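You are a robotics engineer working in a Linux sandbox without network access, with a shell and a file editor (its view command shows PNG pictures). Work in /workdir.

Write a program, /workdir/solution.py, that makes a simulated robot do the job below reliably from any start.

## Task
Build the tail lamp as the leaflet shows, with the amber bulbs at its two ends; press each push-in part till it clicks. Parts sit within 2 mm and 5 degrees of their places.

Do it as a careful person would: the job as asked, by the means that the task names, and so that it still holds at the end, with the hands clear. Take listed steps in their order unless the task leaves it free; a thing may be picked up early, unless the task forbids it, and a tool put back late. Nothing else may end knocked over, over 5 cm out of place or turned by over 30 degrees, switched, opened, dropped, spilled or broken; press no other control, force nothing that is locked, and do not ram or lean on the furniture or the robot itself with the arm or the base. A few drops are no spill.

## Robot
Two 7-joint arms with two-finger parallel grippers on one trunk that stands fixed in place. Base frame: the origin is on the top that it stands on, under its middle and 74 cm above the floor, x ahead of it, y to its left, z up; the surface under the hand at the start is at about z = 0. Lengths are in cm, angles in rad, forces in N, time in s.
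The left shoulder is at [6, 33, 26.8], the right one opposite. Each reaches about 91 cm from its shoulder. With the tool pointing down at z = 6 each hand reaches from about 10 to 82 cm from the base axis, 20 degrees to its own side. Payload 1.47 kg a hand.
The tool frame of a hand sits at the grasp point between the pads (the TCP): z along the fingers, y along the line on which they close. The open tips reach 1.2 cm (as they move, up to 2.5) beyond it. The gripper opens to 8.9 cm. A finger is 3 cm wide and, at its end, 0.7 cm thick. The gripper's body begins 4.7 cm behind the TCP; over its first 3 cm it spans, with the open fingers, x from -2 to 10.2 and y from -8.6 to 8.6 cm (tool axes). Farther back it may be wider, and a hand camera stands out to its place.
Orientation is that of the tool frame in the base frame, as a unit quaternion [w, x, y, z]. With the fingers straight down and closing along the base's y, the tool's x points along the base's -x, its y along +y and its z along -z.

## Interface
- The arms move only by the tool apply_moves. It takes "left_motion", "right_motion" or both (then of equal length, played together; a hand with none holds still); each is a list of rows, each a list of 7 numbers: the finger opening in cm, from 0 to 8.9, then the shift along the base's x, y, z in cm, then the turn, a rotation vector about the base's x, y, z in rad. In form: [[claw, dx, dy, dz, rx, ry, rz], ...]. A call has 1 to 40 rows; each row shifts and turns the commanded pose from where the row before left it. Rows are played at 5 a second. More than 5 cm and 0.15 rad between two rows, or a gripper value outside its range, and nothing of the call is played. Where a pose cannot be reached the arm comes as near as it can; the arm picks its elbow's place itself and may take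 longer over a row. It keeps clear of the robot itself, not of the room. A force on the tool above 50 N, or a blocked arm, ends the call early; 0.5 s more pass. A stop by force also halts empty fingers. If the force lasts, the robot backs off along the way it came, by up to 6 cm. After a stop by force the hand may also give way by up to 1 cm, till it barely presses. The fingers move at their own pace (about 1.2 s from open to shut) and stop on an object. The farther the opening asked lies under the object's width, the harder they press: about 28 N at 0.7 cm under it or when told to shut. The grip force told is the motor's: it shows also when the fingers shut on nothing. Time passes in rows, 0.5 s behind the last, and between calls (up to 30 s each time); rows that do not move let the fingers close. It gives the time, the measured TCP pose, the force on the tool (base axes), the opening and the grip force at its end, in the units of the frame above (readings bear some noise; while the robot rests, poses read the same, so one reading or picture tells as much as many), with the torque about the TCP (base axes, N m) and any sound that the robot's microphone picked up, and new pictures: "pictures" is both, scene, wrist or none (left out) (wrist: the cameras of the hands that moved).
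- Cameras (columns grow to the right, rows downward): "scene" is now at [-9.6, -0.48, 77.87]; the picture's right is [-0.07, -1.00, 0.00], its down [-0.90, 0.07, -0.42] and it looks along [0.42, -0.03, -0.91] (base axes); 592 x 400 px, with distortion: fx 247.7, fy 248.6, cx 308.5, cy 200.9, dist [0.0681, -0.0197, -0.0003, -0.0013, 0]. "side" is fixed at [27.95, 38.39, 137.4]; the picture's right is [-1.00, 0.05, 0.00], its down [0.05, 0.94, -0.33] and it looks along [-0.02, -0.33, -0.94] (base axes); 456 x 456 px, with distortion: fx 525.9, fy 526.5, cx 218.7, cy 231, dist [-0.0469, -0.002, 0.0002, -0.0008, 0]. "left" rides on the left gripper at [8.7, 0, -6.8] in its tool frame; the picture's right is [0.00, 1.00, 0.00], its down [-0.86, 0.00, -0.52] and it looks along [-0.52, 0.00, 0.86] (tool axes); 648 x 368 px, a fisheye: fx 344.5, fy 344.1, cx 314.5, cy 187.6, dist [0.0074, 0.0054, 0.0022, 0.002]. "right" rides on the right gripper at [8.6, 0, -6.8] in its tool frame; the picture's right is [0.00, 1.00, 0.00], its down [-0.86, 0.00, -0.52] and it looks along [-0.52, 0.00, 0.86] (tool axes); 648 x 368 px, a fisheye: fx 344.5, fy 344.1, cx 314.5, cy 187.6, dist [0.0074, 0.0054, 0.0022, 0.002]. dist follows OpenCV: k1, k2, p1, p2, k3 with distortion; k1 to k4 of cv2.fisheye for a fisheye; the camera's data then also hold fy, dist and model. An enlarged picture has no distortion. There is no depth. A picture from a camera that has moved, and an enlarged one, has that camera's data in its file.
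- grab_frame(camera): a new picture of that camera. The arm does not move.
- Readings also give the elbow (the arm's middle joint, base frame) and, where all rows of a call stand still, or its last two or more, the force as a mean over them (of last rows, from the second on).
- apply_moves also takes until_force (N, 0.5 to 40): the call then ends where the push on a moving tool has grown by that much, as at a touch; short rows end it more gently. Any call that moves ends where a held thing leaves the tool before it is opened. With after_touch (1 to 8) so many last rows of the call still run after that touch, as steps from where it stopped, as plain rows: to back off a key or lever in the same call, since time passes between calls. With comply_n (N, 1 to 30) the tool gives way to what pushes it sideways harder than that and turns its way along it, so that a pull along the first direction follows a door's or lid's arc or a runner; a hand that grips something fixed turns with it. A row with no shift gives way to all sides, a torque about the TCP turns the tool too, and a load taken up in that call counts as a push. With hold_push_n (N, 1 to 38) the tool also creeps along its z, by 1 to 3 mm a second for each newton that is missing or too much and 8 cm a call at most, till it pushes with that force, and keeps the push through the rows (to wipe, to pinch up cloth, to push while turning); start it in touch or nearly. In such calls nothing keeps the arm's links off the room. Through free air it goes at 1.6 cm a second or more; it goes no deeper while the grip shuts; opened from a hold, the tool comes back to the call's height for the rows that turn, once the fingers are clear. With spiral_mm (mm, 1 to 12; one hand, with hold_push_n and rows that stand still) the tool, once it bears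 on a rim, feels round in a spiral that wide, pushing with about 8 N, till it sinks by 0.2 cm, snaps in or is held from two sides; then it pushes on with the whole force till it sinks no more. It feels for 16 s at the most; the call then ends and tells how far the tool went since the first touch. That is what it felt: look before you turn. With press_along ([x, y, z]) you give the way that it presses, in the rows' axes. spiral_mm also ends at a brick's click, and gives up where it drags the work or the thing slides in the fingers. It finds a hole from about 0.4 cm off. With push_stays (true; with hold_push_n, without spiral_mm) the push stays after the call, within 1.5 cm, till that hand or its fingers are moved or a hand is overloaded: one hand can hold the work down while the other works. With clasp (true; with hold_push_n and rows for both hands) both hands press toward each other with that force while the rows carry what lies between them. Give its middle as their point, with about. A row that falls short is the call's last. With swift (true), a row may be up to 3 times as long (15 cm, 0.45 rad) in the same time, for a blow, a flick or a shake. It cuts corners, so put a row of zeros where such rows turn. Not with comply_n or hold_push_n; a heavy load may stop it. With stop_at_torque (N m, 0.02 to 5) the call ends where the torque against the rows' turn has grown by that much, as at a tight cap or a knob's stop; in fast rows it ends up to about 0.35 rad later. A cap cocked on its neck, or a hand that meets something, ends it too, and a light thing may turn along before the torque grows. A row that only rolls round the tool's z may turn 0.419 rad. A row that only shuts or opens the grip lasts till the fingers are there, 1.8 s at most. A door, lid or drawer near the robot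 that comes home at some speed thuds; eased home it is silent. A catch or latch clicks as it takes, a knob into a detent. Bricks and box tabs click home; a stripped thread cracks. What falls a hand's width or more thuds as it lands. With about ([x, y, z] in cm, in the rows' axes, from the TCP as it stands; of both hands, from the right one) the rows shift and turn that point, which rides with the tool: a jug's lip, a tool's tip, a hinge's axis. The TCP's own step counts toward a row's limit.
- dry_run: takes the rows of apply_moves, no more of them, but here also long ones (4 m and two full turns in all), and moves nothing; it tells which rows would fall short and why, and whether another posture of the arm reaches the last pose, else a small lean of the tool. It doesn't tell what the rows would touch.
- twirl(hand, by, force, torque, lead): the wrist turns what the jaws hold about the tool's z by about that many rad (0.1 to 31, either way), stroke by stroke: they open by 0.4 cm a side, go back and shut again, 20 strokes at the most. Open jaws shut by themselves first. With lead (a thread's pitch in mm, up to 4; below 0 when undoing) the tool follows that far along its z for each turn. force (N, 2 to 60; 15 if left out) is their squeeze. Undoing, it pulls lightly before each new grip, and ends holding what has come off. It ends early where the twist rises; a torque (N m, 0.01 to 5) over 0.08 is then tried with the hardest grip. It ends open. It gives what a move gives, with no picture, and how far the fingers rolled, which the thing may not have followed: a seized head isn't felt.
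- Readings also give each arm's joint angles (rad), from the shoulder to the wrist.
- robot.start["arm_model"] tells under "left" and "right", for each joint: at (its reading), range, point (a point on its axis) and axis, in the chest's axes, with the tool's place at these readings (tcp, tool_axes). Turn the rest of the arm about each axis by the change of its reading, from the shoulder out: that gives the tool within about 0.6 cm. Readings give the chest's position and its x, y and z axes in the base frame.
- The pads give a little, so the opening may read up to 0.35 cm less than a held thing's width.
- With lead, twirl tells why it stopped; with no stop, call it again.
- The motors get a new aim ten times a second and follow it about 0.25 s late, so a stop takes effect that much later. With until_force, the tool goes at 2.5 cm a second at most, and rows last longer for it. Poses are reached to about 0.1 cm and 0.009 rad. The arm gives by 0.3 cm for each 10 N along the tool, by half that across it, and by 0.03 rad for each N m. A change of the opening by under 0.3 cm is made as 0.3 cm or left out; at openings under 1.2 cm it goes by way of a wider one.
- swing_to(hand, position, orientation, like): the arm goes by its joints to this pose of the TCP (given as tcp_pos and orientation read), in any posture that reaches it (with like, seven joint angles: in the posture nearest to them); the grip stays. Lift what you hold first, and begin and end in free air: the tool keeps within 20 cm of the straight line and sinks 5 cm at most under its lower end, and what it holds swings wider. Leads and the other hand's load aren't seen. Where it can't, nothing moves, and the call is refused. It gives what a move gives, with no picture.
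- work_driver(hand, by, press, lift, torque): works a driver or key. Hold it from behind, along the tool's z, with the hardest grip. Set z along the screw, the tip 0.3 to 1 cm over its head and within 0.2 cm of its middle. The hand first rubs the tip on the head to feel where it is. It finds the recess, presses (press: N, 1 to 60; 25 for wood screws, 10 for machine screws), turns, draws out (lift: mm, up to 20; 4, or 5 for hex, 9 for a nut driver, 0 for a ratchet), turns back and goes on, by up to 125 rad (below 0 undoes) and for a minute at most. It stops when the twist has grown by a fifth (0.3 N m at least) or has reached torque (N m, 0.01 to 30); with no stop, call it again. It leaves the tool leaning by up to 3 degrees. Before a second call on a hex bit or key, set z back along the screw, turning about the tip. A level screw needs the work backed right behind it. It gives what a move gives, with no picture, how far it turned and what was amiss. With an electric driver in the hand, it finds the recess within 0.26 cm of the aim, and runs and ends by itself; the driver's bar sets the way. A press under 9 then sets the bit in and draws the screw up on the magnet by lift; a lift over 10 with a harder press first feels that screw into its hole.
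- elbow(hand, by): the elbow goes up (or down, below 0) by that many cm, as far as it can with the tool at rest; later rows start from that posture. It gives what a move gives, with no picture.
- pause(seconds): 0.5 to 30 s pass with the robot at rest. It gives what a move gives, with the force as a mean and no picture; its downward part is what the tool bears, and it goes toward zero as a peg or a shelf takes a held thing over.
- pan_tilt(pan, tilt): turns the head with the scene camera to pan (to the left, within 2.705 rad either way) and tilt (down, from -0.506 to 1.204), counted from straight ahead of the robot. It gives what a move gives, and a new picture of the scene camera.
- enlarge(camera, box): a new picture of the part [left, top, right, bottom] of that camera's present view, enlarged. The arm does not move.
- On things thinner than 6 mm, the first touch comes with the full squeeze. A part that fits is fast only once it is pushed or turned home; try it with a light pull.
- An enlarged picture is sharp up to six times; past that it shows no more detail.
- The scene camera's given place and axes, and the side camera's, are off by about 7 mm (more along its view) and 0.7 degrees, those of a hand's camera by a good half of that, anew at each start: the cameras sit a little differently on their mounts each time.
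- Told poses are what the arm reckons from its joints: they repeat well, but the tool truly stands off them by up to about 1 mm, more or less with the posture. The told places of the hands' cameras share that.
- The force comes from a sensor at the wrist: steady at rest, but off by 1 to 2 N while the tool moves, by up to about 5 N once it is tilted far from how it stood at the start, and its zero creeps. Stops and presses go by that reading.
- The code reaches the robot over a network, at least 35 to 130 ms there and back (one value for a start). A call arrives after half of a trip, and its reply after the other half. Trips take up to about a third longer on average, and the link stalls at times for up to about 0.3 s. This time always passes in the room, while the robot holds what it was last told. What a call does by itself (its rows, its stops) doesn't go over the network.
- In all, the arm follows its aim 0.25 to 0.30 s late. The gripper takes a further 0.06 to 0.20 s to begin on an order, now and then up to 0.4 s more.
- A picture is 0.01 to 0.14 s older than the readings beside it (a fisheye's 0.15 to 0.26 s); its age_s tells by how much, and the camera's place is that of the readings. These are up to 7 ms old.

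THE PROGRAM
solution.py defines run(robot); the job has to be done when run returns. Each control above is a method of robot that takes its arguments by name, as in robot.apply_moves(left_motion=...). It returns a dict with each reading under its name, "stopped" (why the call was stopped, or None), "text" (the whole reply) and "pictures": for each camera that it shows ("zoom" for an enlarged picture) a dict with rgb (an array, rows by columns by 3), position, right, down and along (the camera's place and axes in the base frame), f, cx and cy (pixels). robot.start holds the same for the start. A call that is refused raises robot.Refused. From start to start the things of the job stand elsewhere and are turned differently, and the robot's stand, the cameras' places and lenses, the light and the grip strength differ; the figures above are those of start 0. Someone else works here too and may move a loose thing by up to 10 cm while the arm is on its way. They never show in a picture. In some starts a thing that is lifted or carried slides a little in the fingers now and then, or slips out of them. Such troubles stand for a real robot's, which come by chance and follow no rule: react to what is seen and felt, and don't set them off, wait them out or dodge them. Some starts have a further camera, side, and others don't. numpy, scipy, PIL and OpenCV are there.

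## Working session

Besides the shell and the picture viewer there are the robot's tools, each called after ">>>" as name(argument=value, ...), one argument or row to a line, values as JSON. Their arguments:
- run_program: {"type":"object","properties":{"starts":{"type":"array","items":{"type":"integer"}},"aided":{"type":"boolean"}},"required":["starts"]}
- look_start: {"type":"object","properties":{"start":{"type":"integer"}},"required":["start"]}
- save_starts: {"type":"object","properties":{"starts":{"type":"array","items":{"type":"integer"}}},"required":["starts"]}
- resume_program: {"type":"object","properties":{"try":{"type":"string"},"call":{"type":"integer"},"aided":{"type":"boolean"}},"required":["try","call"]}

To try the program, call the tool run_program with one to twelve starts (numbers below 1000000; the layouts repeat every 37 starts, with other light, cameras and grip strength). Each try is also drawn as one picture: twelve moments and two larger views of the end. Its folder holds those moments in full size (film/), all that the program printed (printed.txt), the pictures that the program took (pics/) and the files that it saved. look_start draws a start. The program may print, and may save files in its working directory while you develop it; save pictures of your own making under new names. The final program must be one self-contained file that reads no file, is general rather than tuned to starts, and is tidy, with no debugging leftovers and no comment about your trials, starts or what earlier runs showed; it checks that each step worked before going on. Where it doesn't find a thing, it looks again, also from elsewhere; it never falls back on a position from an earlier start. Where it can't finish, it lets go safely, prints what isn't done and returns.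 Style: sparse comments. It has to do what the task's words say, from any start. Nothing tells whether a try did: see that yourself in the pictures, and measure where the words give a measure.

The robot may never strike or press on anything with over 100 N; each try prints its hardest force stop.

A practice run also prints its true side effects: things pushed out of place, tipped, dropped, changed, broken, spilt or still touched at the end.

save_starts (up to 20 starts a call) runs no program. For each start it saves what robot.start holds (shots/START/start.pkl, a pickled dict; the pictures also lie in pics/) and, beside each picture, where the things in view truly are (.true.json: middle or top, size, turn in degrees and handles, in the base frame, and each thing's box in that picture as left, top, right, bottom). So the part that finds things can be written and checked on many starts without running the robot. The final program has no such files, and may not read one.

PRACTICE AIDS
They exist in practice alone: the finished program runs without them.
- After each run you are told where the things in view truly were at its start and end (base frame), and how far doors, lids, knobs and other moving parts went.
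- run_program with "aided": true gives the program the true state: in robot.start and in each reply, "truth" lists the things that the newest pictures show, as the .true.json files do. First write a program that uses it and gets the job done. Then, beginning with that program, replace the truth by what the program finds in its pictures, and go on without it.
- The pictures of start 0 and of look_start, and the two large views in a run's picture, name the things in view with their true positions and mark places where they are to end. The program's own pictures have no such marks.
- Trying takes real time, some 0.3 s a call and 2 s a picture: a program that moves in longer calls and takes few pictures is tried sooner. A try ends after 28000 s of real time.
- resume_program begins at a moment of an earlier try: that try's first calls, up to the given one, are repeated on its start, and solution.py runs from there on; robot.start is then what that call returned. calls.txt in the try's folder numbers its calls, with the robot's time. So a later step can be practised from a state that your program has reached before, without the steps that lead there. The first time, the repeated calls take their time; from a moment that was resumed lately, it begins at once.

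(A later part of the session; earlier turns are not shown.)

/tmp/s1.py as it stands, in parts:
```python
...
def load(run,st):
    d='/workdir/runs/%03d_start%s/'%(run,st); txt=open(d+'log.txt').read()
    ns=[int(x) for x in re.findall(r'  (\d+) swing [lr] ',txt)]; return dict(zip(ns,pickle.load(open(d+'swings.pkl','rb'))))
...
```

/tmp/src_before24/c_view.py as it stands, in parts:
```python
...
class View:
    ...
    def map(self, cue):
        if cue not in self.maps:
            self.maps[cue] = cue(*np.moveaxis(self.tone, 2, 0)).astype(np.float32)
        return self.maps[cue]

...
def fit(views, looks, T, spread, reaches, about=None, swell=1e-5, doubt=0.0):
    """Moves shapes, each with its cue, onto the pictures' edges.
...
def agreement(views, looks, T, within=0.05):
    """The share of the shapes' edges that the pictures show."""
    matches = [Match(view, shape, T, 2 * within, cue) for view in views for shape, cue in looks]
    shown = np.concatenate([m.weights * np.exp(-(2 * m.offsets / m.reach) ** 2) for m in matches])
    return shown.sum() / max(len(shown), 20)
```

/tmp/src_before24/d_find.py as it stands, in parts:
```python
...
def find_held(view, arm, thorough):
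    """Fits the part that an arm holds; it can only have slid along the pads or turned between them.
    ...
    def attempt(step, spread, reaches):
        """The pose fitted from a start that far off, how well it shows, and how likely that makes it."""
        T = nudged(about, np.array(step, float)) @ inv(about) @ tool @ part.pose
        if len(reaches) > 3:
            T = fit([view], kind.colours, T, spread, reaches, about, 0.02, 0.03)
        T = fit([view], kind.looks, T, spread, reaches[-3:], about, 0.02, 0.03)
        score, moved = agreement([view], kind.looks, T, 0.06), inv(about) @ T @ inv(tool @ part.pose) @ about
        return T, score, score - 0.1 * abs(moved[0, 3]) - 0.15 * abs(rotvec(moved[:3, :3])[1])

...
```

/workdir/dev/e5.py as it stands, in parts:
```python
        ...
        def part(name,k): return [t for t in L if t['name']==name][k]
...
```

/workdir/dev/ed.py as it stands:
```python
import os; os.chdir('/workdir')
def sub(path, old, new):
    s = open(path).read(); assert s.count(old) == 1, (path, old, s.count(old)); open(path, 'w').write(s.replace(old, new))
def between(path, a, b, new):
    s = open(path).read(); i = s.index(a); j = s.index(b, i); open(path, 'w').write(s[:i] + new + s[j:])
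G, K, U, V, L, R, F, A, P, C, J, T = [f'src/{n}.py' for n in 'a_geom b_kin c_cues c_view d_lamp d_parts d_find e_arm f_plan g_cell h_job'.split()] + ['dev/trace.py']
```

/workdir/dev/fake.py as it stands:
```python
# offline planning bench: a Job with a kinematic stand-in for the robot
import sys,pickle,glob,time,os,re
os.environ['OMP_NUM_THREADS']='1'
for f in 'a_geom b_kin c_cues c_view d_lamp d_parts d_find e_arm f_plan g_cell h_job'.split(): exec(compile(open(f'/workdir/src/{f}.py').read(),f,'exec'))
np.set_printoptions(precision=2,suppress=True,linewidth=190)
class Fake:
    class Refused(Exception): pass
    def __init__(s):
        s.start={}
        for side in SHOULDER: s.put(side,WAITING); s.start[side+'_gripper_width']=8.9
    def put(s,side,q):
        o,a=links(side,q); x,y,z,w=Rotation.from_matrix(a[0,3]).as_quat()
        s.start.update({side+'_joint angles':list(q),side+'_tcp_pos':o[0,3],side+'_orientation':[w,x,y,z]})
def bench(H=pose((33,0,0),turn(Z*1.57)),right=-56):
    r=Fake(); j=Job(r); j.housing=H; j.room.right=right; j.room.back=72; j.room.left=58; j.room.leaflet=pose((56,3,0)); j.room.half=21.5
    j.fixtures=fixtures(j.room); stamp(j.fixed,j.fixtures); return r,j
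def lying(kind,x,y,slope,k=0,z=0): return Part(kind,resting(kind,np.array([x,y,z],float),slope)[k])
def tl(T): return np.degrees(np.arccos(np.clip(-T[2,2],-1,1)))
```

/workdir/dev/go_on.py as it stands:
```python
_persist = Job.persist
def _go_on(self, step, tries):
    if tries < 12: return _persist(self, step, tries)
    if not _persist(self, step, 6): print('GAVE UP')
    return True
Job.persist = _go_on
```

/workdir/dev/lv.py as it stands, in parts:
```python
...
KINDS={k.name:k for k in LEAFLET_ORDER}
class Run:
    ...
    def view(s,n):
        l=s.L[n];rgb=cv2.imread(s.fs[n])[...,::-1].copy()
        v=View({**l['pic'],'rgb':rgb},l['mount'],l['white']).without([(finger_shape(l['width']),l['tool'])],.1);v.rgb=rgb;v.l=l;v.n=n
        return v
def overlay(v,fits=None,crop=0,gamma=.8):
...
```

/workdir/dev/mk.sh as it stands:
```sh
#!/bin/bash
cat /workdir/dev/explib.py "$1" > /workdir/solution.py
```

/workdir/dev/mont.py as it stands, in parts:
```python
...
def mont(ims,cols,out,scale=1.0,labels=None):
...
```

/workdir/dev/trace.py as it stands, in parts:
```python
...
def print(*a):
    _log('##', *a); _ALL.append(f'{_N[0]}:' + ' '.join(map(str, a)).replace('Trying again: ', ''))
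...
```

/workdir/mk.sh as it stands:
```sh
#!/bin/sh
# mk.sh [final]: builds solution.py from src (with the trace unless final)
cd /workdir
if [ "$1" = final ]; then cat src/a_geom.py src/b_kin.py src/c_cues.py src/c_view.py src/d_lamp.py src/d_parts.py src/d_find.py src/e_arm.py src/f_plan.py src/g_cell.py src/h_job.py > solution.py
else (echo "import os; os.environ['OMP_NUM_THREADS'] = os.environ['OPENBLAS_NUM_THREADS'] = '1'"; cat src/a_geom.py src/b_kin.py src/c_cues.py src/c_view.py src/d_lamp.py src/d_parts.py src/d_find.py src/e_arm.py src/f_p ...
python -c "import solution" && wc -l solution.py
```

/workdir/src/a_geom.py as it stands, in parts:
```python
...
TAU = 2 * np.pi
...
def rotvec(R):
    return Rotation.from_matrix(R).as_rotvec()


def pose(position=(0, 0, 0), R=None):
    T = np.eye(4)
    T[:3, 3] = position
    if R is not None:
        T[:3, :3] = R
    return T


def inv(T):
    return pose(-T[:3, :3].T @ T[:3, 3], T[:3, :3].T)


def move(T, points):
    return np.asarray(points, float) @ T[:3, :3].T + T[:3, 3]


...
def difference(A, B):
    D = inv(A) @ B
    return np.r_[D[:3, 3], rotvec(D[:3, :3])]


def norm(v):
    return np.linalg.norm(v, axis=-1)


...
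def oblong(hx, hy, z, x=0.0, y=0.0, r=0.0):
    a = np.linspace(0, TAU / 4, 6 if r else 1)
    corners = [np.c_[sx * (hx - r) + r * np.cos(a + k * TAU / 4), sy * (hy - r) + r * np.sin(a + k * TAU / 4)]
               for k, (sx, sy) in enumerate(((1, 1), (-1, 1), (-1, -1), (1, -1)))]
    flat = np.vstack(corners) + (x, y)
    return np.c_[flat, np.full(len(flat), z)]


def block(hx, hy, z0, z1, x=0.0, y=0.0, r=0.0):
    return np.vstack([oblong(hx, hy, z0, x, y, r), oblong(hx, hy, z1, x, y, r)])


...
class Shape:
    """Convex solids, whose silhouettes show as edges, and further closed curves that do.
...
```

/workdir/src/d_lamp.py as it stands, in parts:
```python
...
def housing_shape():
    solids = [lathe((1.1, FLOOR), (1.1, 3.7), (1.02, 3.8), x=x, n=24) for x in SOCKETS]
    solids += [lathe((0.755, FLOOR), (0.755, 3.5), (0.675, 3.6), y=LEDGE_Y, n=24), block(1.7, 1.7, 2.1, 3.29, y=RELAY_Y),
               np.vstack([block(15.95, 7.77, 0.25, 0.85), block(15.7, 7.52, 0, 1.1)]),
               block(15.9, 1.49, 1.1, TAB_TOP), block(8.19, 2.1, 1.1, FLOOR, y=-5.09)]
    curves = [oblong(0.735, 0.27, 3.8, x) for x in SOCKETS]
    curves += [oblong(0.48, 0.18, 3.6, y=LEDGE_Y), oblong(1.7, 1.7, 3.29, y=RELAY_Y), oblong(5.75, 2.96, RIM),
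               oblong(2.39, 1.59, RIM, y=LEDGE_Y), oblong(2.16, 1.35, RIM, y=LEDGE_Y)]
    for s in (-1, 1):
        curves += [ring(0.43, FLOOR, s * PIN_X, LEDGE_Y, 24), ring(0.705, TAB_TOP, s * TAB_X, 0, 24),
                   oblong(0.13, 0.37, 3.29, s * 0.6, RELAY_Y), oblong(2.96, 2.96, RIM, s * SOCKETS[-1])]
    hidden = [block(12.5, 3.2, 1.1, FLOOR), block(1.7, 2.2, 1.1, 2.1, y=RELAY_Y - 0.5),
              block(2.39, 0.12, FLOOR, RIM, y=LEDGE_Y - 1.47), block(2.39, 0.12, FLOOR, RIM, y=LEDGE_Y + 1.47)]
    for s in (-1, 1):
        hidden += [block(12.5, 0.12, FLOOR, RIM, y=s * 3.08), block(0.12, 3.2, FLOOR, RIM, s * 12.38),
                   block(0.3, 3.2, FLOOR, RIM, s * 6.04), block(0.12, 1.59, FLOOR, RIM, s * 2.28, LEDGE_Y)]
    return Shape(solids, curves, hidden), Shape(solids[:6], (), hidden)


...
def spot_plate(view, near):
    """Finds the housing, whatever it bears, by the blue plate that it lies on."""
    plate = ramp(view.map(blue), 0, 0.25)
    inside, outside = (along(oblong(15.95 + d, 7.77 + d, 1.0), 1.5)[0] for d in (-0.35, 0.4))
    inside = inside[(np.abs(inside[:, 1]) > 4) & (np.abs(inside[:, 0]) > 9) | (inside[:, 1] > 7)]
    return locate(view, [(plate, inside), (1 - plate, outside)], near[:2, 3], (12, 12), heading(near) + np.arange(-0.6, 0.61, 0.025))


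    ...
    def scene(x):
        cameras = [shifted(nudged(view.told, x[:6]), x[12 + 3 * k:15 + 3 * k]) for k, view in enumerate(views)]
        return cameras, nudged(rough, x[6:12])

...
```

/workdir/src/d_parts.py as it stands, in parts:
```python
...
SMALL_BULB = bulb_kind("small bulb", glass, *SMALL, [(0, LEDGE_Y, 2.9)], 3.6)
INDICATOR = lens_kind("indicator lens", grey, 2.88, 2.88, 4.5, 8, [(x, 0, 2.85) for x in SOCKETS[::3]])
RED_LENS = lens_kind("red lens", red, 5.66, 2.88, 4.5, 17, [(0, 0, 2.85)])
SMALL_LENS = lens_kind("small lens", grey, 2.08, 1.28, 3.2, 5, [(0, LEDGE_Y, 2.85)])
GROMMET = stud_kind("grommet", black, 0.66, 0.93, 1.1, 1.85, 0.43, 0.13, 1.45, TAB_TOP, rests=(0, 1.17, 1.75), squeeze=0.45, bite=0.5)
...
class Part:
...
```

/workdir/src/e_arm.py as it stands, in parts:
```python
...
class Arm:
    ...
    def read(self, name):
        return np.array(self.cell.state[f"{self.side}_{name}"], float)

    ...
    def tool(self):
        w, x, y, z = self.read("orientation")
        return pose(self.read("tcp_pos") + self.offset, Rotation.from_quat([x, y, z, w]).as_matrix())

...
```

```bash
cd /workdir; cat dev/lv.py; cat dev/trace.py; nproc; (timeout 900 python /tmp/t4.py 2>&1 | cut -c1-170) 
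```

```text
# views of a real run: R=Run(17,4); v=R.view(102); python dev/lv.py run start:V,V,.. [start:V..] [c=cols] [s=scale] [crop=cm]
exec(open('/workdir/dev/off.py').read())
KINDS={k.name:k for k in LEAFLET_ORDER}
class Run:
    def __init__(s,run,start):
        d=f'/workdir/runs/{run:03d}_start{start}';s.L=pickle.load(open(d+'/log.pkl','rb'));s.start=start
        s.fs=sorted(glob.glob(d+'/pics/*_zoom.png'),key=lambda f:int(f.split('/')[-1].split('_')[0]))
    def view(s,n):
        l=s.L[n];rgb=cv2.imread(s.fs[n])[...,::-1].copy()
        v=View({**l['pic'],'rgb':rgb},l['mount'],l['white']).without([(finger_shape(l['width']),l['tool'])],.1);v.rgb=rgb;v.l=l;v.n=n
        return v
def overlay(v,fits=None,crop=0,gamma=.8):
    im=(255*(v.rgb/255.)**gamma).astype(np.uint8);c=None
    for name,T in v.l['fits'] if fits is None else fits:
        if name=='housing': im=dots(v,move(T,HOUSING.edges(move(inv(T),v.eye),9/v.scale(T[:3,3]))[0]),(0,255,255),im,6)
        else:
            k=KINDS[name];im=show(v,k.shape,T,(255,0,255),im,8);c=move(T,k.shape.middle) if c is None else c
            for sh,_ in k.marks: im=show(v,sh,T,(0,255,0),im,12)
    if crop and c is not None:
        z=im.shape[0]/(2*crop*v.scale(c));u=v.project(c)
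        im=cv2.warpAffine(im,np.array([[z,0,im.shape[1]/2-z*u[0]],[0,z,im.shape[0]/2-z*u[1]]]),im.shape[1::-1],flags=cv2.INTER_CUBIC)
    return im
if __name__=='__main__' and sys.argv[0].endswith('lv.py'):
    o=dict(a.split('=') for a in sys.argv[2:] if '=' in a);ims=[];tags=[]
    for a in sys.argv[2:]:
        if ':' in a:
            R=Run(int(sys.argv[1]),int(a.split(':')[0]))
            for n in map(int,a.split(':')[1].split(',')):
                ims.append(overlay(R.view(n),[] if 'raw' in o else None,float(o.get('crop',0)),float(o.get('g',.8))));tags.append(f'{R.start}:{n}')
    mont(ims,int(o.get('c',3)),'/workdir/pics/m.png',float(o.get('s',.7)),tags)


# ---- development trace (never part of the final program)
import os, sys, resource, pickle, time, traceback, builtins
cv2.setNumThreads(1)
np.set_printoptions(precision=2, suppress=True, linewidth=200)
_LOG = None; _N = [0]; _PICS = []; _T0 = time.time(); _ALL = []; _SW = []
def _log(*a):
    builtins.print(*a, file=_LOG, flush=True)
def print(*a):
    _log('##', *a); _ALL.append(f'{_N[0]}:' + ' '.join(map(str, a)).replace('Trying again: ', ''))
def _p(T): return f'{T[:3,3]} t{np.degrees(tilt(T)):.0f} y{np.degrees(heading(T)):.0f}'
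def _fmt(x):
    if isinstance(x, Part): return f'<{x.kind.name} {x.middle} t{np.degrees(tilt(x.pose)):.0f} y{np.degrees(heading(x.pose)):.0f} s{x.score:.2f}>'
    if isinstance(x, Kind): return x.name
    if isinstance(x, Arm): return x.side
    if isinstance(x, View): return f'V{getattr(x,"n","")}'
    if isinstance(x, np.ndarray): return '{' + _p(x) + '}' if x.shape == (4, 4) else str(x) if x.size < 8 else f'array{x.shape}'
    if isinstance(x, (list, tuple)): return '[' + ' '.join(_fmt(y) for y in x[:5]) + ']'
    if isinstance(x, float): return f'{x:.2f}'
    return str(x)[:40]
_call = Cell.call
def _traced(self, name, **k):
    _N[0] += 1
    q0 = self.arms[k['hand']].joints if 'hand' in k else None
    try: return _call(self, name, **k)
    except self.robot.Refused as e:
        _log(f'  {_N[0]} {name} REFUSED', str(e)[:200]); raise
    finally:
        side = k.get('hand') or ('left' if 'left_motion' in k else 'right' if 'right_motion' in k else None)
        if name == 'swing_to': _SW.append((side, q0, k['like'], self.arms[side].joints, self.arms[side].other.joints))
        if not side and self.state['heard']: _log(f'  {_N[0]} {name} HEARD', self.state['heard'])
        if side:
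            a = self.arms[side]; s = self.state
            o = ' '.join(f'{x}={y}' for x, y in k.items() if x in ('until_force', 'hold_push_n', 'spiral_mm'))
            d = np.sum(k[side + '_motion'], 0)[1:4] if name == 'apply_moves' else ''
            _log(f'  {_N[0]} {name[:5]} {side[0]} {d} {o} -> {a.tool[:3,3]} t{np.degrees(np.arccos(min(1,-a.tool[2,2]))):.0f} F{a.read("force")} w{a.width:.2f} g{a.read("grip_force"):.0f}', 'HEARD ' + str(s['heard']) if s['heard'] else '', 'STOP ' + s['stopped'].split(':', 1)[-1].split(';')[0].replace('the force on the tool changed by as much as was asked', 'touch')[:70] if s['stopped'] else '', s.get(f'the {side} tool went since the first touch', '') if 'spiral_mm' in k else '')
        if name == 'enlarge':
            _PICS.append(dict(n=_N[0], cam=k['camera'], tag='', pic={x: y for x, y in self.state['pictures']['zoom'].items() if x != 'rgb'}, truth=self.state.get('truth')))
Cell.call = _traced
_picture = Cell.picture
def _tpicture(self, arm, target, radius):
    v = _picture(self, arm, target, radius); v.n = len(_PICS) - 1
    _PICS[-1].update(tag=sys._getframe(1).f_code.co_name + '/' + sys._getframe(2).f_code.co_name, mount=arm.mount, white=arm.white, tool=arm.tool, width=arm.width, housing=self.housing, leaflet=(self.room.leaflet, self.room.half),
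                     held=arm.part and (arm.part.kind.name, arm.part.pose, arm.part.score), fits=[])
    return v
Cell.picture = _tpicture
def _wrap(owner, name, after=None):
    f = getattr(owner, name) if owner else globals()[name]
    def g(*a, **k):
        args = ' '.join(_fmt(x) for x in (a[1:] if owner else a[:2] if name == 'find' else a[:1] if name in ('find_held', 'refit_housing', 'best_twin') else a)); t = time.process_time()
        if owner in (Job, Cell): _log(f'> {name} {args}')
        r = f(*a, **k)
        extra = after(a, r) if after else ''
        if r is not None or extra or owner not in (Job, Cell): _log(f'< {name}', '' if owner in (Job, Cell) else args, '=', _fmt(r), extra or '', f'{time.process_time() - t:.1f}s')
        return r
    setattr(owner, name, g) if owner else globals().__setitem__(name, g)
def _inspected(a, r):
    for v in r[1]: _PICS[v.n]['fits'].append((a[1].kind.name, a[1].pose))
    return _fmt(a[1])
def _surveyed(a, r):
    for p in _PICS[-4:]: p['fits'] = [(q.kind.name, q.pose) for q in a[0].loose]
    return '\n   ' + '\n   '.join(_fmt(p) for p in a[0].loose) + '\n   doubtful ' + ' '.join(_fmt(p) for p in a[0].doubtful)
def _held(a, r):
    _PICS[a[0].n]['fits'].append((r.kind.name, a[1].tool @ r.pose)); d = r.pose @ inv(a[1].part.pose)
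    return f'moved {r.middle - a[1].part.middle} {rotvec(d[:3,:3])}'
def _housed(a, r):
    for v in a[0]: _PICS[v.n]['fits'].append(('housing', r[0]))
    return f'moved {move(r[0], a[2]) - move(a[1], a[2])} {difference(a[1], r[0])[5]:.3f}'
for _n in ('pick', 'insert', 'press', 'restage', 'make_room', 'put_aside', 'work_on', 'sits', 'set_down'): _wrap(Job, _n)
_wrap(Job, 'line_up')
_wrap(Cell, 'inspect', _inspected); _wrap(Cell, 'survey', _surveyed); _wrap(Cell, 'search'); _wrap(Cell, 'refind_housing')
_wrap(Planner, 'direct', lambda a, r: r and f'pitch {np.degrees(np.arcsin(-r[1][2,0])):.0f} tip {r[1][:3,3] + r[1][:3,2] * fingertip(r[2])} pick tilt {np.degrees(np.arccos(min(1,-(a[1].pose @ r[1])[2,2]))):.0f}')
_wrap(None, 'find', lambda a, r: ' '.join(f'{p.raw[0]:.2f}/{p.raw[1]:.2f}' for p in r[:6])); _wrap(None, 'find_held', _held); _wrap(None, 'refit_housing', _housed); _wrap(None, 'best_twin')
_wrap(None, 'calibrate', lambda a, r: r and f'{difference(np.eye(4), r[0])} agree {[round(agreement([v], [(HOUSING, None)], r[1]), 2) for v in a[0]]}')
_run = run
def run(robot):
    global _LOG
    _LOG = open('log.txt', 'w')
    try: _run(robot)
    except Exception:
        _log(traceback.format_exc()); _ALL.append(traceback.format_exc()[-700:])
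    finally:
        pickle.dump(_PICS, open('log.pkl', 'wb')); pickle.dump(_SW, open('swings.pkl', 'wb'))
        builtins.print(f'{_N[0]} calls {len(_PICS)} pics {time.time() - _T0:.0f}s cpu {time.process_time():.0f}s {resource.getrusage(0).ru_maxrss >> 10}MB |', ' '.join(_ALL).replace('the ', '')[-600:])
2
amber bulb [23.1  8.8  1. ] t90: l50/40>[24. 12.]t0 DIRECT l t0 1s
amber bulb [23.1  8.8  1. ] t90: l60/30>[31. 13.]t0 DIRECT l t0 1s
amber bulb [23.1  8.8  1. ] t90: r30/60>[ 31. -19.]t0 DIRECT r t0 3s
amber bulb [23.1  8.8  1. ] t90: l50/40>[31. 13.]t0 DIRECT l t0 1s
amber bulb [23.1  8.8  1. ] t90: l52/40>[31. 13.]t0 DIRECT l t0 1s
amber bulb [23.1  8.8  1. ] t90: r40/40>[ 31. -19.]t90 r60/30>[ 38. -19.]t0 DIRECT r t0 4s
small bulb [18.  40.   0.6] t90: l60/30>[31. 13.]t0 DIRECT l t0 1s
small bulb [18.  40.   0.6] t90: l30/30>[31. 13.]t90 l60/30>[31. 13.]t0 DIRECT l t0 5s
small bulb [18.  40.   0.6] t90: l30/30>[31. 13.]t90 l60/30>[31. 13.]t0 DIRECT l t0 7s
small bulb [18.  40.   0.6] t90: l30/30>[31. 13.]t90 l60/30>[31. 13.]t0 DIRECT l t0 7s
grommet [14.7 37.4  0.9] t0: l40/40>[31. 13.]t0 DIRECT l t0 6s
grommet [14.7 37.4  1. ] t67: DIRECT l t57 0s
grommet [14.7 37.4  0.9] t180: l40/40>[31. 13.]t180 l60/20>[31. 13.]t100 l10/23>[31. 13.]t67 DIRECT r t48 17s
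grommet [24.  53.   0.9] t0: DIRECT l t0 2s
grommet [24. 53.  1.] t67: NONE 11s
grommet [24.  53.   0.9] t180: l60/20>[31. 13.]t100 l10/23>[31. 13.]t67 DIRECT r t48 6s
grommet [30.  30.   0.9] t0: DIRECT l t0 1s
grommet [30. 30.  1.] t67: DIRECT l t57 0s
grommet [30.  30.   0.9] t180: l60/20>[31. 13.]t100 l10/23>[31. 13.]t67 DIRECT r t48 6s
relay [ 17.  -37.    2.2] t0: DIRECT r t30 0s
relay [ 17.  -37.    1.5] t90: r50/40>[ 38. -19.]t0 DIRECT r t20 1s
relay [ 17.  -37.    1.5] t90: NONE 10s
relay [ 17.  -37.    1.5] t90: r60/60>[ 31. -20.]t90 DIRECT l t61 5s
relay [ 17.  -37.    1.5] t90: NONE 13s
relay [ 30.  -30.    2.2] t0: DIRECT r t20 0s
relay [ 30.  -30.    1.5] t90: r50/40>[ 31. -20.]t0 DIRECT r t20 1s
relay [ 30.  -30.    1.5] t90: r50/40>[ 31. -20.]t0 DIRECT r t20 1s
relay [ 30.  -30.    1.5] t90: l25/70>[31. 13.]t0 DIRECT l t20 7s
relay [ 30.  -30.    1.5] t90: r30/60>[ 38. -19.]t0 DIRECT r t20 2s
```

```bash
cd /workdir; cat > /tmp/t9.py <<'EOF'
import sys
run_no=int(sys.argv[1]); starts=list(map(int,sys.argv[2:]))
sys.argv=['x']
exec(open('/workdir/dev/lv.py').read())
class FA: pass
for s in starts:
    R=Run(run_no,s);out=[];n_all=0
    for n,l in enumerate(R.L):
        if not l.get('held') or not l['tag'].startswith(('study_hold','line_up')): continue
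        kind=KINDS[l['held'][0]]
        old=[T for nm,T in l['fits'] if nm==kind.name]
        if not old: continue
        v=R.view(n);a=FA();a.tool=l['tool'];a.span=l['width'];a.part=Part(kind,l['held'][1],l['held'][2])
        f=find_held(v,a,l['tag'].startswith('study_hold'));n_all+=1
        Pn=f.pose;Po=inv(a.tool)@old[0]
        d=move(Pn,kind.shape.middle)-move(Po,kind.shape.middle);ang=np.degrees(np.arccos(min(1,Pn[:3,2]@Po[:3,2])))
        if norm(d)>0.15 or ang>4:
            m=lambda P:(move(P,kind.shape.middle)-a.part.middle)[[0,2]].round(1).tolist()+[round(float(np.degrees(rotvec((P@inv(a.part.pose))[:3,:3])[1])))]
            out.append(f"{n}{l['tag'][0]} {kind.name[:9]} old{m(Po)} new{m(Pn)} s{f.score:.2f}")
    print(s,n_all,' | '.join(out),flush=True)
EOF
(python /tmp/t9.py 23 2 5 6 8 10 11 > /tmp/o1 2>&1 &  timeout 570 python /tmp/t9.py 23 13 14 15 17 18 19 > /tmp/o2 2>&1; wait); cat /tmp/o1 /tmp/o2 | cut -c1-600
```

```text
2 41 78s indicator old[0.0, -0.0, -1] new[-0.0, 0.4, -5] s0.74 | 83s indicator old[0.0, -0.0, -2] new[-0.4, -0.6, 1] s0.63
5 47 98s indicator old[0.0, 0.0, 0] new[0.1, -0.1, -1] s0.88 | 100s indicator old[0.0, 0.0, 0] new[0.1, -0.1, -1] s0.88
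6 48 108s indicator old[-0.0, -0.0, 0] new[-0.0, 0.1, 2] s0.63 | 109l indicator old[0.0, 0.0, 0] new[-0.0, 0.2, 2] s0.54 | 114l red lens old[0.0, 0.0, 1] new[-0.4, -0.1, 1] s0.56 | 121l small len old[0.0, 0.0, 0] new[0.3, -0.3, -1] s0.84
8 54 86l indicator old[0.0, 0.0, 0] new[-0.1, 0.6, -3] s0.68 | 103s small len old[0.0, -0.0, 0] new[0.0, -0.1, 4] s0.96 | 104l small len old[0.0, -0.0, 3] new[0.3, -0.3, -4] s0.98 | 105s small len old[0.0, 0.0, 0] new[0.0, -0.0, 4] s0.94 | 106l small len old[-0.0, 0.0, 0] new[0.0, -0.1, 4] s0.95
10 38 95l indicator old[-0.0, 0.0, 0] new[-0.3, 0.7, 1] s0.56 | 99s indicator old[0.0, 0.0, 0] new[0.0, 0.1, 7] s0.65 | 100l indicator old[0.0, 0.0, 0] new[-0.0, 0.2, 2] s0.60
11 40 73s clear bul old[0.1, -0.0, 6] new[0.4, -0.4, 0] s0.85 | 92l indicator old[-0.0, 0.0, 0] new[-0.0, 0.2, -9] s0.61 | 106s small len old[0.0, 0.0, 6] new[0.3, -0.3, -1] s0.99
13 42 85s indicator old[0.0, 0.0, 0] new[0.2, -0.1, -4] s0.73 | 86l indicator old[0.0, -0.0, 0] new[-0.0, 0.2, 2] s0.61 | 90s indicator old[0.1, -0.1, 1] new[-0.0, 0.4, -2] s0.66 | 91l indicator old[0.1, 0.6, 0] new[-0.0, 1.0, 0] s0.52
14 66 46l reflector old[0.0, -0.2, 0] new[0.3, -0.5, 2] s0.75 | 107s indicator old[-0.0, -0.0, 0] new[-0.0, 1.1, -1] s0.81 | 108l indicator old[-0.0, -0.0, 0] new[-0.0, 1.1, -1] s0.66 | 109s indicator old[-0.0, -0.0, 0] new[-0.0, 1.1, -1] s0.76 | 110l indicator old[-0.0, 0.8, -1] new[-0.0, 1.1, -1] s0.63 | 111s indicator old[-0.0, -0.0, 0] new[-0.0, 1.1, -1] s0.78 | 112l indicator old[-0.0, 0.0, 0] new[-0.0, 1.5, -1] s0.68 | 113s indicator old[-0.0, -0.0, 0] new[-0.0, 1.5, -1] s0.80 | 117s indicator old[0.0, -0.0, 0] new[-0.1, 0.3, -2] s0.51 | 118l indicator old[0.0, -0.0, 0] new[-0.1, 0.3, -2
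15 43 86l indicator old[-0.0, 0.0, 0] new[-0.3, 0.7, 3] s0.56 | 96l small len old[-0.0, -0.0, 0] new[0.3, -0.2, -5] s0.86
17 43 81s indicator old[0.1, 0.7, 3] new[-0.3, 0.8, 4] s0.75
18 50 96s small len old[-0.5, 0.4, -49] new[-0.3, -0.1, 1] s0.90 | 104s small len old[-0.5, 0.0, -52] new[-0.4, -0.4, 0] s0.91
19 46 93s small len old[0.0, -0.0, 0] new[0.0, -0.1, 4] s0.91 | 94l small len old[-0.0, -0.0, 0] new[0.0, -0.1, 4] s0.85 | 120s steel col old[-0.0, -0.0, -1] new[0.0, -0.6, -1] s0.88 | 121l steel col old[0.0, 0.0, 0] new[-0.0, -0.6, -2] s0.77 | 129l steel col old[0.2, 0.3, 19] new[0.0, 0.0, 0] s0.86
```

```bash
cd /workdir; ls shots | head -50 | tr '\n' ' '; python - <<'EOF'
import json,glob,collections
S=collections.defaultdict(list)
for f in glob.glob('shots/*/pics/*scene.true.json')+glob.glob('shots/*/*scene.true.json'):
    for t in json.load(open(f)) if isinstance(json.load(open(f)),list) else json.load(open(f)).get('things',[]):
        S[t.get('name')].append(tuple(t.get('size',())))
for k,v in S.items(): print(k,collections.Counter(v).most_common(3))
EOF
python dev/lv.py 23 8:104 11:73,106 14:46 19:120 2:83 c=3 s=.8
```

```text
0 1 10 11 12 13 14 15 16 17 18 19 2 3 4 5 6 7 8 9 tail lamp housing [((32.0, 15.6, 3.8), 20)]
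reflector cup [((4.8, 4.8, 1.8), 80)]
steel collar [((1.6, 1.6, 2.2), 40)]
amber bulb [((2.0, 2.0, 3.7), 40)]
clear bulb [((2.0, 2.0, 3.7), 40)]
small plate bulb [((1.1, 1.1, 2.4), 20)]
red lens [((11.4, 5.8, 4.5), 20)]
indicator lens [((5.8, 5.8, 4.5), 40)]
small plate lens [((4.2, 2.6, 3.2), 20)]
```

```bash
cd /workdir; python - <<'EOF'
exec(open('/workdir/dev/ed.py').read())
sub(R, "grey, 2.88, 2.88, 4.5, 8", "grey, 2.89, 2.89, 4.5, 8")
sub(R, "red, 5.66, 2.88, 4.5, 17", "red, 5.68, 2.89, 4.5, 17")
sub(R, "grey, 2.08, 1.28, 3.2, 5", "grey, 2.09, 1.29, 3.2, 5")
sub(L, "block(15.95, 7.77, 0.25, 0.85), block(15.7, 7.52, 0, 1.1)", "block(15.98, 7.79, 0.25, 0.85), block(15.73, 7.54, 0, 1.1)")
sub(L, "oblong(15.95 + d, 7.77 + d, 1.0)", "oblong(15.98 + d, 7.79 + d, 1.0)")
EOF
./mk.sh dev dev/go_on.py; cat > /tmp/t10.py <<'EOF'
import sys
args=sys.argv[1:]
sys.argv=['x']
exec(open('/workdir/dev/lv.py').read())
class FA: pass
ims=[];tags=[]
for a_ in args[1:]:
    s,n=map(int,a_.split(':'));R=Run(int(args[0]),s);l=R.L[n];kind=KINDS[l['held'][0]]
    v=R.view(n);a=FA();a.tool=l['tool'];a.span=l['width'];a.part=Part(kind,l['held'][1],l['held'][2])
    f=find_held(v,a,l['tag'].startswith('study_hold'))
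    for P in (a.part.pose,f.pose):
        ims.append(overlay(v,[(kind.name,a.tool@P)],kind.shape.radius*1.3));tags.append(f'{s}:{n} {agreement([v],kind.looks,a.tool@P,.06):.2f} {(move(P,kind.shape.middle)-a.part.middle).round(1)}')
mont(ims,4,'/workdir/pics/m.png',.7,tags)
EOF
python /tmp/t10.py 23 8:104 11:73 11:106 14:46 19:120 2:83
```

```text
2019 solution.py
```

View /workdir/pics/m.png

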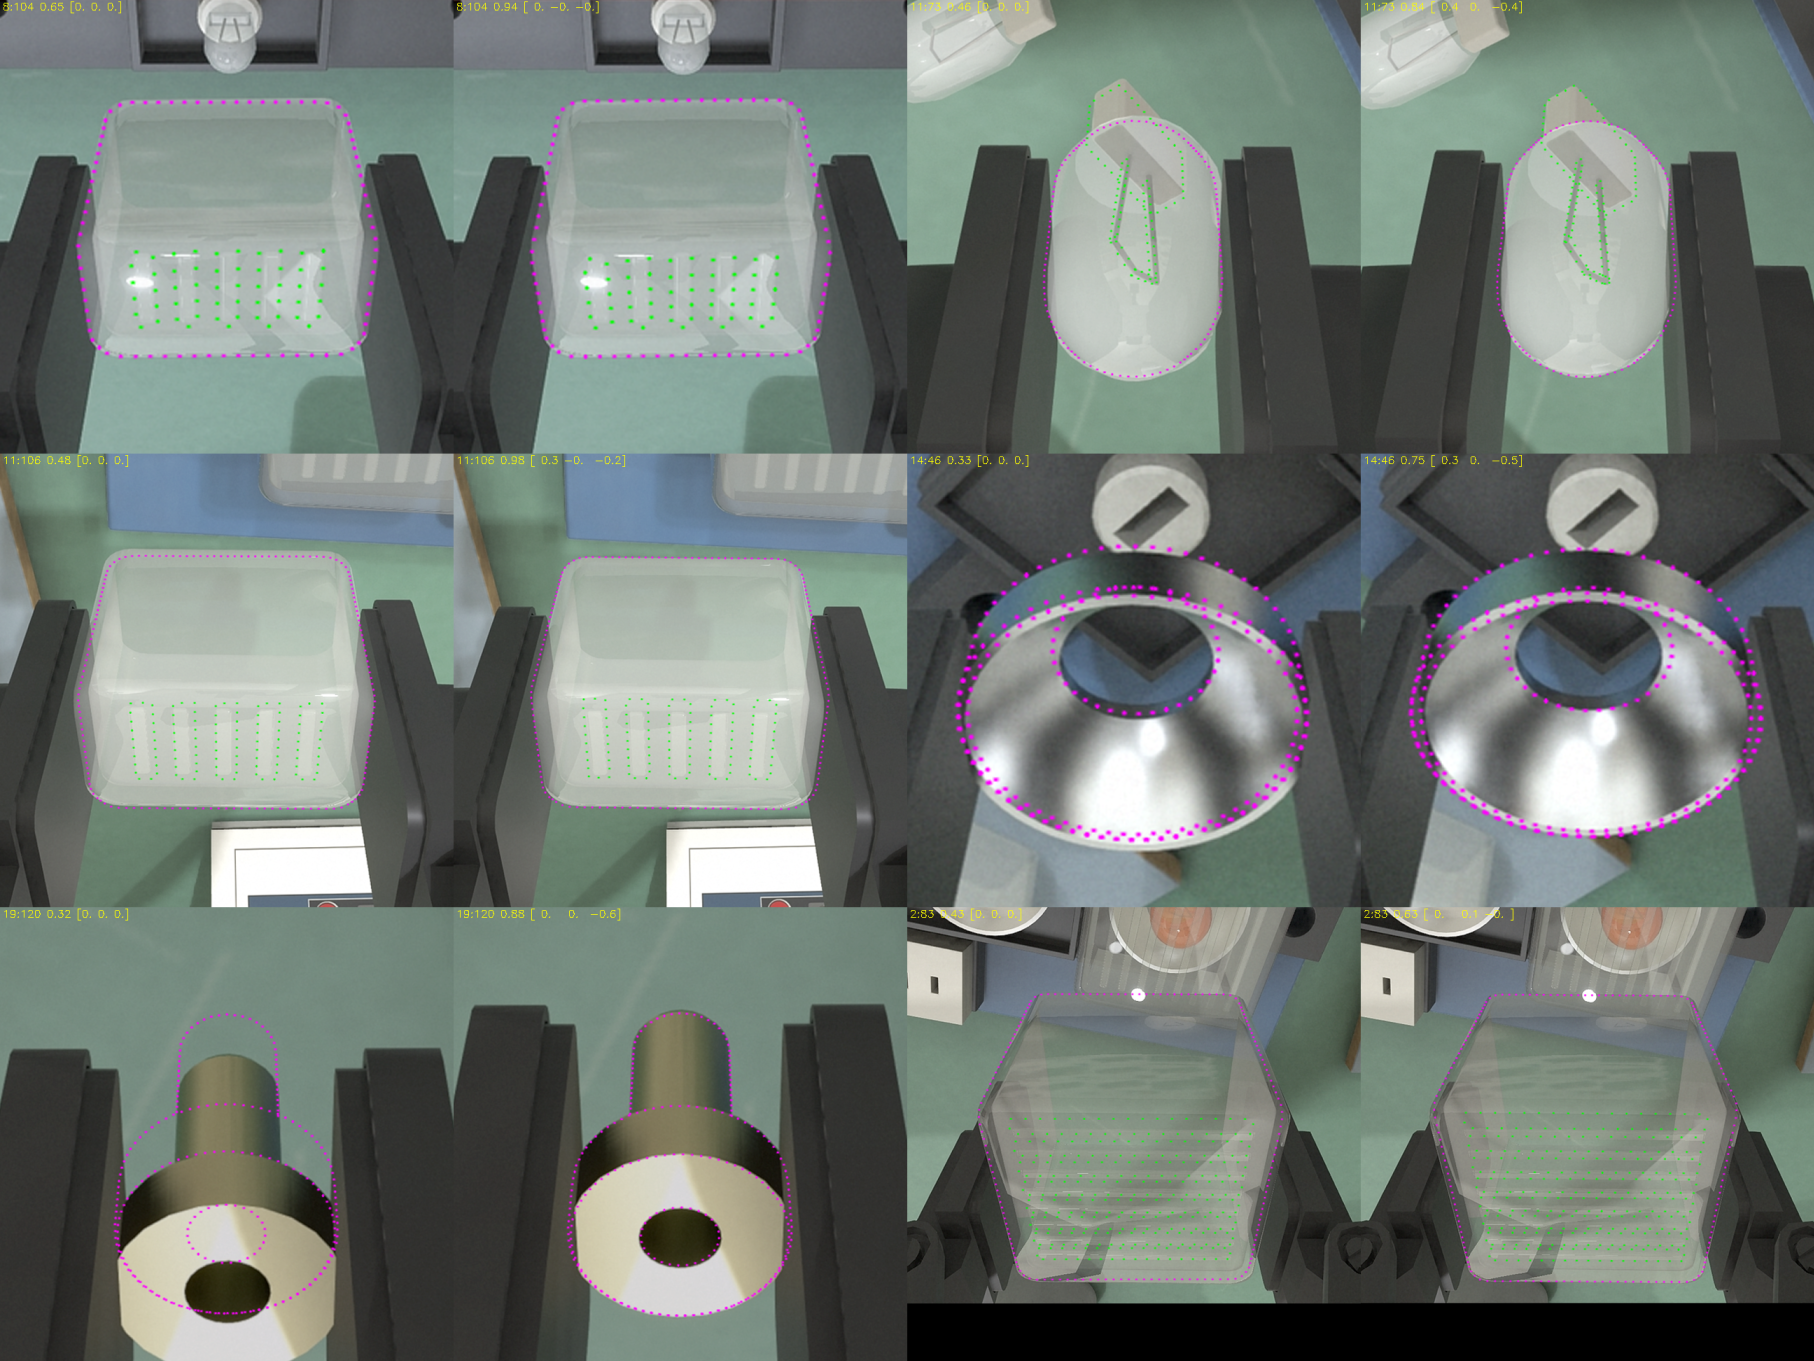

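```bash
cd /workdir; sed -i 's/score - 0.1 \* abs(moved\[0, 3\])/score - 0.5 * abs(moved[0, 3])/' src/d_find.py; ./mk.sh dev dev/go_on.py; sed -n 60,155p src/c_view.py; (python /tmp/t9.py 23 2 5 6 8 10 11 > /tmp/o1 2>&1 &  timeout 570 python /tmp/t9.py 23 13 14 15 17 18 19 > /tmp/o2 2>&1; wait); cat /tmp/o1 /tmp/o2 | cut -c1-420
```

```text
2019 solution.py
    return values.reshape(-1, *image.shape[2:])[:len(flat)].reshape(np.shape(pixels)[:-1] + image.shape[2:])


def paint(image, clouds, value=1):
    for cloud in clouds:
        cv2.fillConvexPoly(image, cv2.convexHull(np.round(np.clip(cloud, -4000, 4000) * 16).astype(np.int32)), value, cv2.LINE_8, 4)
    return image


def blur(image, sigma):
    return cv2.GaussianBlur(image, (0, 0), sigma)


def ramp(value, zero, one):
    return np.clip((value - zero) / (one - zero), 0, 1)


def balance(views):
    """The tint and level that bring the table to its standard green."""
    r, g, b = np.vstack([view.tone[::4, ::4].reshape(-1, 3) for view in views]).T
    green = (r - g < -0.12) & (b - g < -0.05) & (g > 3.8)
    return np.array([np.median((r - g)[green]) + 0.23, 0, np.median((b - g)[green]) + 0.15]) + np.percentile(g[green], 90) - 5


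class Match:
    """The picture's edges nearest to those that a shape at T would show; with a cue, where that cue drops outward."""

    def __init__(self, view, shape, T, reach, cue=None):
        self.view = view
        scale = view.scale(move(T, shape.middle))
        points, ways = shape.edges(move(inv(T), view.eye), max(shape.radius / 60, 4 / scale), bool(cue))
        pixels = view.project(move(T, points))
        ways = unit(view.project(move(T, points + 0.01 * ways)) - pixels)
        seen = view.sees(pixels)
        self.points, pixels, ways = points[seen], pixels[seen], ways[seen]
        self.normals = np.c_[-ways[:, 1], ways[:, 0]]
        self.reach = max(reach * scale, 1.5)
        across = np.arange(-np.ceil(self.reach) - 1.5, np.ceil(self.reach) + 1.6, 0.5)
        lines = pixels[:, None] + across[:, None] * self.normals[:, None]
        profile = sum(sample(view.map(cue) if cue else view.tone, lines + k * ways[:, None]) for k in (-1.5, 0, 1.5)) / 3
        step = profile[:, 4:] - profile[:, :-4]
        steep = np.maximum(step, 0) if cue else np.sqrt(step.mean(2) ** 2 + 4 * step.var(2))
        across = across[3:-3]
        peaks = (steep[:, 1:-1] >= steep[:, 2:]) & (steep[:, 1:-1] > steep[:, :-2])
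        liking = peaks * np.sqrt(np.minimum(steep[:, 1:-1], 0.5)) * np.exp(-0.5 * (across / (0.6 * self.reach)) ** 2)
        row, k = np.arange(len(pixels)), liking.argmax(1)
        a, b, c = steep[row, k], steep[row, k + 1], steep[row, k + 2]
        self.offsets = across[k] + np.clip(0.25 * (a - c) / np.minimum(a - 2 * b + c, -1e-6), -0.5, 0.5)
        self.targets = pixels + self.offsets[:, None] * self.normals
        self.weights = ramp(b, 0.012, 0.07) * (liking.max(1) > 0)

    def errors(self, T, camera=None):
        return ((self.view.project(move(T, self.points), camera) - self.targets) * self.normals).sum(1)


def solve(errors, matches, spread, start=None, gain=0.3):
    """Robust least squares for a step whose parts are expected within spread of zero."""
    x = np.zeros(len(spread)) if start is None else start
    weights = np.concatenate([m.weights for m in matches])
    reach = np.concatenate([np.full(len(m.weights), m.reach) for m in matches])
    base = errors(x)
    J = np.stack([(errors(x + 1e-4 * e) - base) / 1e-4 for e in np.eye(len(x))], 1)
    step, prior = np.zeros(len(x)), 1 / np.square(spread)
    for k in range(7):
        width = np.maximum(reach / (1.2 + 0.6 * k), 0.6)
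        w = gain * weights / (1 + ((base + J @ step) / width) ** 2) ** 2
        step = -np.linalg.solve(J.T @ (J * w[:, None]) + np.diag(prior), J.T @ (w * base) + prior * x)
    return x + step


def fit(views, looks, T, spread, reaches, about=None, swell=1e-5, doubt=0.0):
    """Moves shapes, each with its cue, onto the pictures' edges.

    The spread is in the axes of the pose about. swell is the share by which the shapes' size may be off,
    doubt the distance by which whole stretches of their edges may."""
    middle = pose(looks[0][0].middle)
    about = T @ middle if about is None else about
    held = inv(about) @ T

    def errors(x):
        swollen = nudged(about, x[:6]) @ held @ middle @ np.diag([1 + x[6]] * 3 + [1]) @ inv(middle)
        return np.concatenate([m.errors(swollen) for m in matches])

    x = np.zeros(7)
    for reach in reaches:
        matches = [Match(view, shape, nudged(about, x[:6]) @ held, reach, cue) for view in views for shape, cue in looks]
        shown = sum(m.weights.sum() for m in matches)
        x = solve(errors, matches, np.r_[spread, swell], x, 1 / (3.3 + shown / 12 * (doubt * views[0].scale(T[:3, 3])) ** 2))
    return nudged(about, x[:6]) @ held


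def agreement(views, looks, T, within=0.05):
    """The share of the shapes' edges that the pictures show."""
    matches = [Match(view, shape, T, 2 * within, cue) for view in views for shape, cue in looks]
    shown = np.concatenate([m.weights * np.exp(-(2 * m.offsets / m.reach) ** 2) for m in matches])
    return shown.sum() / max(len(shown), 20)
2 41 
5 47 
6 48 109l indicator old[0.0, 0.0, 0] new[0.0, 0.4, -7] s0.54
8 54 73s small bul old[0.1, 0.1, 1] new[0.0, 0.0, 0] s0.53 | 86l indicator old[0.0, 0.0, 0] new[-0.1, 0.6, -3] s0.63 | 123s grommet old[-0.0, -0.0, 7] new[0.0, 0.0, 1] s0.71
10 38 99s indicator old[0.0, 0.0, 0] new[0.0, 0.1, 6] s0.64 | 100l indicator old[0.0, 0.0, 0] new[-0.0, 0.2, 1] s0.58
11 40 106s small len old[0.0, 0.0, 6] new[0.0, -0.0, 12] s0.94
13 42 85s indicator old[0.0, 0.0, 0] new[-0.0, 0.3, 2] s0.68 | 86l indicator old[0.0, -0.0, 0] new[-0.0, 0.2, 2] s0.60
14 66 107s indicator old[-0.0, -0.0, 0] new[-0.0, 1.1, -1] s0.82 | 108l indicator old[-0.0, -0.0, 0] new[-0.0, 1.1, -1] s0.69 | 109s indicator old[-0.0, -0.0, 0] new[-0.0, 1.1, -1] s0.79 | 110l indicator old[-0.0, 0.8, -1] new[-0.0, 1.1, -1] s0.65 | 111s indicator old[-0.0, -0.0, 0] new[-0.0, 1.1, -1] s0.80 | 112l indicator old[-0.0, 0.0, 0] new[-0.0, 1.5, -1] s0.71 | 113s indicator old[-0.0, -0.0, 0] new[-0.0, 1.5, 
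15 43 
17 43 
18 50 96s small len old[-0.5, 0.4, -49] new[-0.3, -0.1, 2] s0.92 | 104s small len old[-0.5, 0.0, -52] new[-0.4, -0.4, 0] s0.90
19 46 120s steel col old[-0.0, -0.0, -1] new[0.0, -0.6, -1] s0.88 | 121l steel col old[0.0, 0.0, 0] new[-0.0, -0.6, -2] s0.77 | 129l steel col old[0.2, 0.3, 19] new[0.0, 0.0, 0] s0.86
```

```bash
cd /workdir; cat > /tmp/t11.py <<'EOF'
import sys
name=sys.argv[1]
sys.argv=['x']
exec(open('/workdir/dev/lv.py').read())
data=[]
for s in (2,5,6,8,10,11,13,15,17,18,19):
    R=Run(23,s);seen=0
    for n,l in enumerate(R.L):
        if l.get('held') and l['held'][0]==name and l['tag'].startswith('study_hold') and seen<1:
            seen+=1;v=R.view(n);v.rgb=None;data.append((s,n,v,l))
k0=KINDS[name]
def shape(hx,hy,top,r,rc):
    box=np.vstack([oblong(hx, hy, 0, r=rc)] + [oblong(hx - inset, hy - inset, top - r + r * np.sin(a), r=max(rc - inset,.05)) for a in np.linspace(0, TAU / 4, 4) for inset in [r - r * np.cos(a)]])
    return Shape([box])
hx,hy=k0.half;top=k0.height
for var in [(hx,hy,top,.4,.5),(hx,hy,top,.3,.5),(hx,hy,top,.3,.35),(hx,hy,top,.2,.3),(hx,hy,top,.4,.4),(hx+.02,hy+.02,top+.04,.4,.5),(hx+.02,hy+.02,top+.04,.3,.4),(hx,hy,top-.05,.4,.5)]:
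    sh=shape(*var);looks=[(sh,k0.colours[0][1]),(sh,None)];sc=[];pit=[];dx=[]
    for s,n,v,l in data:
        T0=l['tool']@l['held'][1];about=l['tool']@pose(move(l['held'][1],Z*top*.6))
        T=fit([v],looks,T0,(.06,.05,.08,.01,.01,.01),(.2,.1,.07),about,0.002,.03);sc.append(agreement([v],looks,T,.06))
        T=fit([v],looks,T,(.06,.05,.08,.01,.15,.01),(.2,.1,.07),about,0.002,0.0);pit.append(np.degrees(difference(about,T@inv(T0)@about)[4]))
    print(np.round(var,2),'score %.3f'%np.mean(sc),'pitch',np.round(pit).astype(int))
EOF
python /tmp/t11.py "small lens" > /tmp/o1 & python /tmp/t11.py "indicator lens" >/tmp/o2; wait; cat /tmp/o1 /tmp/o2
```

```text
[2.09 1.29 3.2  0.4  0.5 ] score 0.644 pitch [ 2  5  1  2 -4  6  2  2  5  0  4]
[2.09 1.29 3.2  0.3  0.5 ] score 0.751 pitch [ 0  4  0  2 -3  7  2  5  7  0  2]
[2.09 1.29 3.2  0.3  0.35] score 0.767 pitch [ 3  5  2  1 -7  4  1 -1  4 -1  3]
[2.09 1.29 3.2  0.2  0.3 ] score 0.809 pitch [ 1  3  2  0 -9  1  1  2  0 -1 -1]
[2.09 1.29 3.2  0.4  0.4 ] score 0.669 pitch [ 4  5  2  2 -7  7  1 -3  5 -1  6]
[2.11 1.31 3.24 0.4  0.5 ] score 0.833 pitch [-1  2  0 -2 -3  2  2  3  3  0  1]
[2.11 1.31 3.24 0.3  0.4 ] score 0.811 pitch [-1  1  1 -3 -5 -2  2  4 -2  0 -1]
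[2.09 1.29 3.15 0.4  0.5 ] score 0.559 pitch [ 7  9  2  5 -9 10  0 -2  9 -3  8]
[2.89 2.89 4.5  0.4  0.5 ] score 0.672 pitch [-1 -1 -1  0  1  0 -1 -3 -1 -1  0]
[2.89 2.89 4.5  0.3  0.5 ] score 0.730 pitch [ 0  0  0  1  1  1 -1 -2 -1  1  1]
[2.89 2.89 4.5  0.3  0.35] score 0.682 pitch [-3 -2 -3 -2 -2  0 -1 -2 -1  1 -1]
[2.89 2.89 4.5  0.2  0.3 ] score 0.661 pitch [-2 -2 -3 -1 -3  0 -1 -2 -2 -1 -1]
[2.89 2.89 4.5  0.4  0.4 ] score 0.618 pitch [-3 -2 -3 -2 -1  0 -1 -2 -1 -3 -1]
[2.91 2.91 4.54 0.4  0.5 ] score 0.742 pitch [-1 -1  0  0  1  1 -1 -3  0 -1  1]
[2.91 2.91 4.54 0.3  0.4 ] score 0.712 pitch [-2 -1 -2 -1  0  1  0 -1 -1  0  0]
[2.89 2.89 4.45 0.4  0.5 ] score 0.541 pitch [-2 -2  0 -1  0  0  0 -3 -1  1  0]
```

```bash
cd /workdir; sed -i 's/^for var in .*/for var in [(hx+.01,hy+.01,top,r,rc) for r,rc in ((.3,.5),(.25,.5),(.2,.5),(.3,.6),(.25,.4))]+[(hx+.01,hy+.01,top+.02,.3,.5)]:/' /tmp/t11.py; python /tmp/t11.py "small lens" > /tmp/o1 & (python /tmp/t11.py "indicator lens";python /tmp/t11.py "red lens") >/tmp/o2; wait; cat /tmp/o1 /tmp/o2
```

```text
[2.1 1.3 3.2 0.3 0.5] score 0.803 pitch [-1  2  0 -3 -4  5  2  4  6  0  1]
[2.1  1.3  3.2  0.25 0.5 ] score 0.828 pitch [-3  0 -1 -3 -4  1  2  5  1  0  0]
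[2.1 1.3 3.2 0.2 0.5] score 0.827 pitch [-4 -3 -1 -2 -3  0  2  6  0  0 -2]
[2.1 1.3 3.2 0.3 0.6] score 0.761 pitch [ 1  0 -2 11 -2  6  3  7  4  1  5]
[2.1  1.3  3.2  0.25 0.4 ] score 0.827 pitch [-1  2  1 -2 -6 -1  1  3 -1 -1  1]
[2.1  1.3  3.22 0.3  0.5 ] score 0.834 pitch [-3  1 -1 -5 -3  1  2  5  3  1  0]
[2.9 2.9 4.5 0.3 0.5] score 0.738 pitch [-1 -1  0  1  1  1 -1 -3 -1  1  1]
[2.9  2.9  4.5  0.25 0.5 ] score 0.739 pitch [ 0  0  0  1  1  2 -1 -2 -1  1  1]
[2.9 2.9 4.5 0.2 0.5] score 0.734 pitch [ 0  0  1  2  1  2 -1 -1 -1  0  2]
[2.9 2.9 4.5 0.3 0.6] score 0.711 pitch [ 2  0  2  3  1 -1  0  1 -1  0  3]
[2.9  2.9  4.5  0.25 0.4 ] score 0.717 pitch [-2 -1 -1 -1  0  0  0 -1 -1  0  0]
[2.9  2.9  4.52 0.3  0.5 ] score 0.742 pitch [ 0  0  0  1  1  2 -1 -2 -1  1  1]
[5.69 2.9  4.5  0.3  0.5 ] score 0.603 pitch [0 0 1 0 0 0 1 0 0 0 1]
[5.69 2.9  4.5  0.25 0.5 ] score 0.599 pitch [0 0 0 0 0 0 0 0 0 0 1]
[5.69 2.9  4.5  0.2  0.5 ] score 0.581 pitch [0 0 0 0 0 0 0 0 0 0 0]
[5.69 2.9  4.5  0.3  0.6 ] score 0.552 pitch [ 0  0  1 -1  0  0  1  0  0  0  1]
[5.69 2.9  4.5  0.25 0.4 ] score 0.577 pitch [1 1 1 0 1 0 1 1 0 0 1]
[5.69 2.9  4.52 0.3  0.5 ] score 0.601 pitch [0 0 0 0 0 0 1 0 0 0 1]
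```

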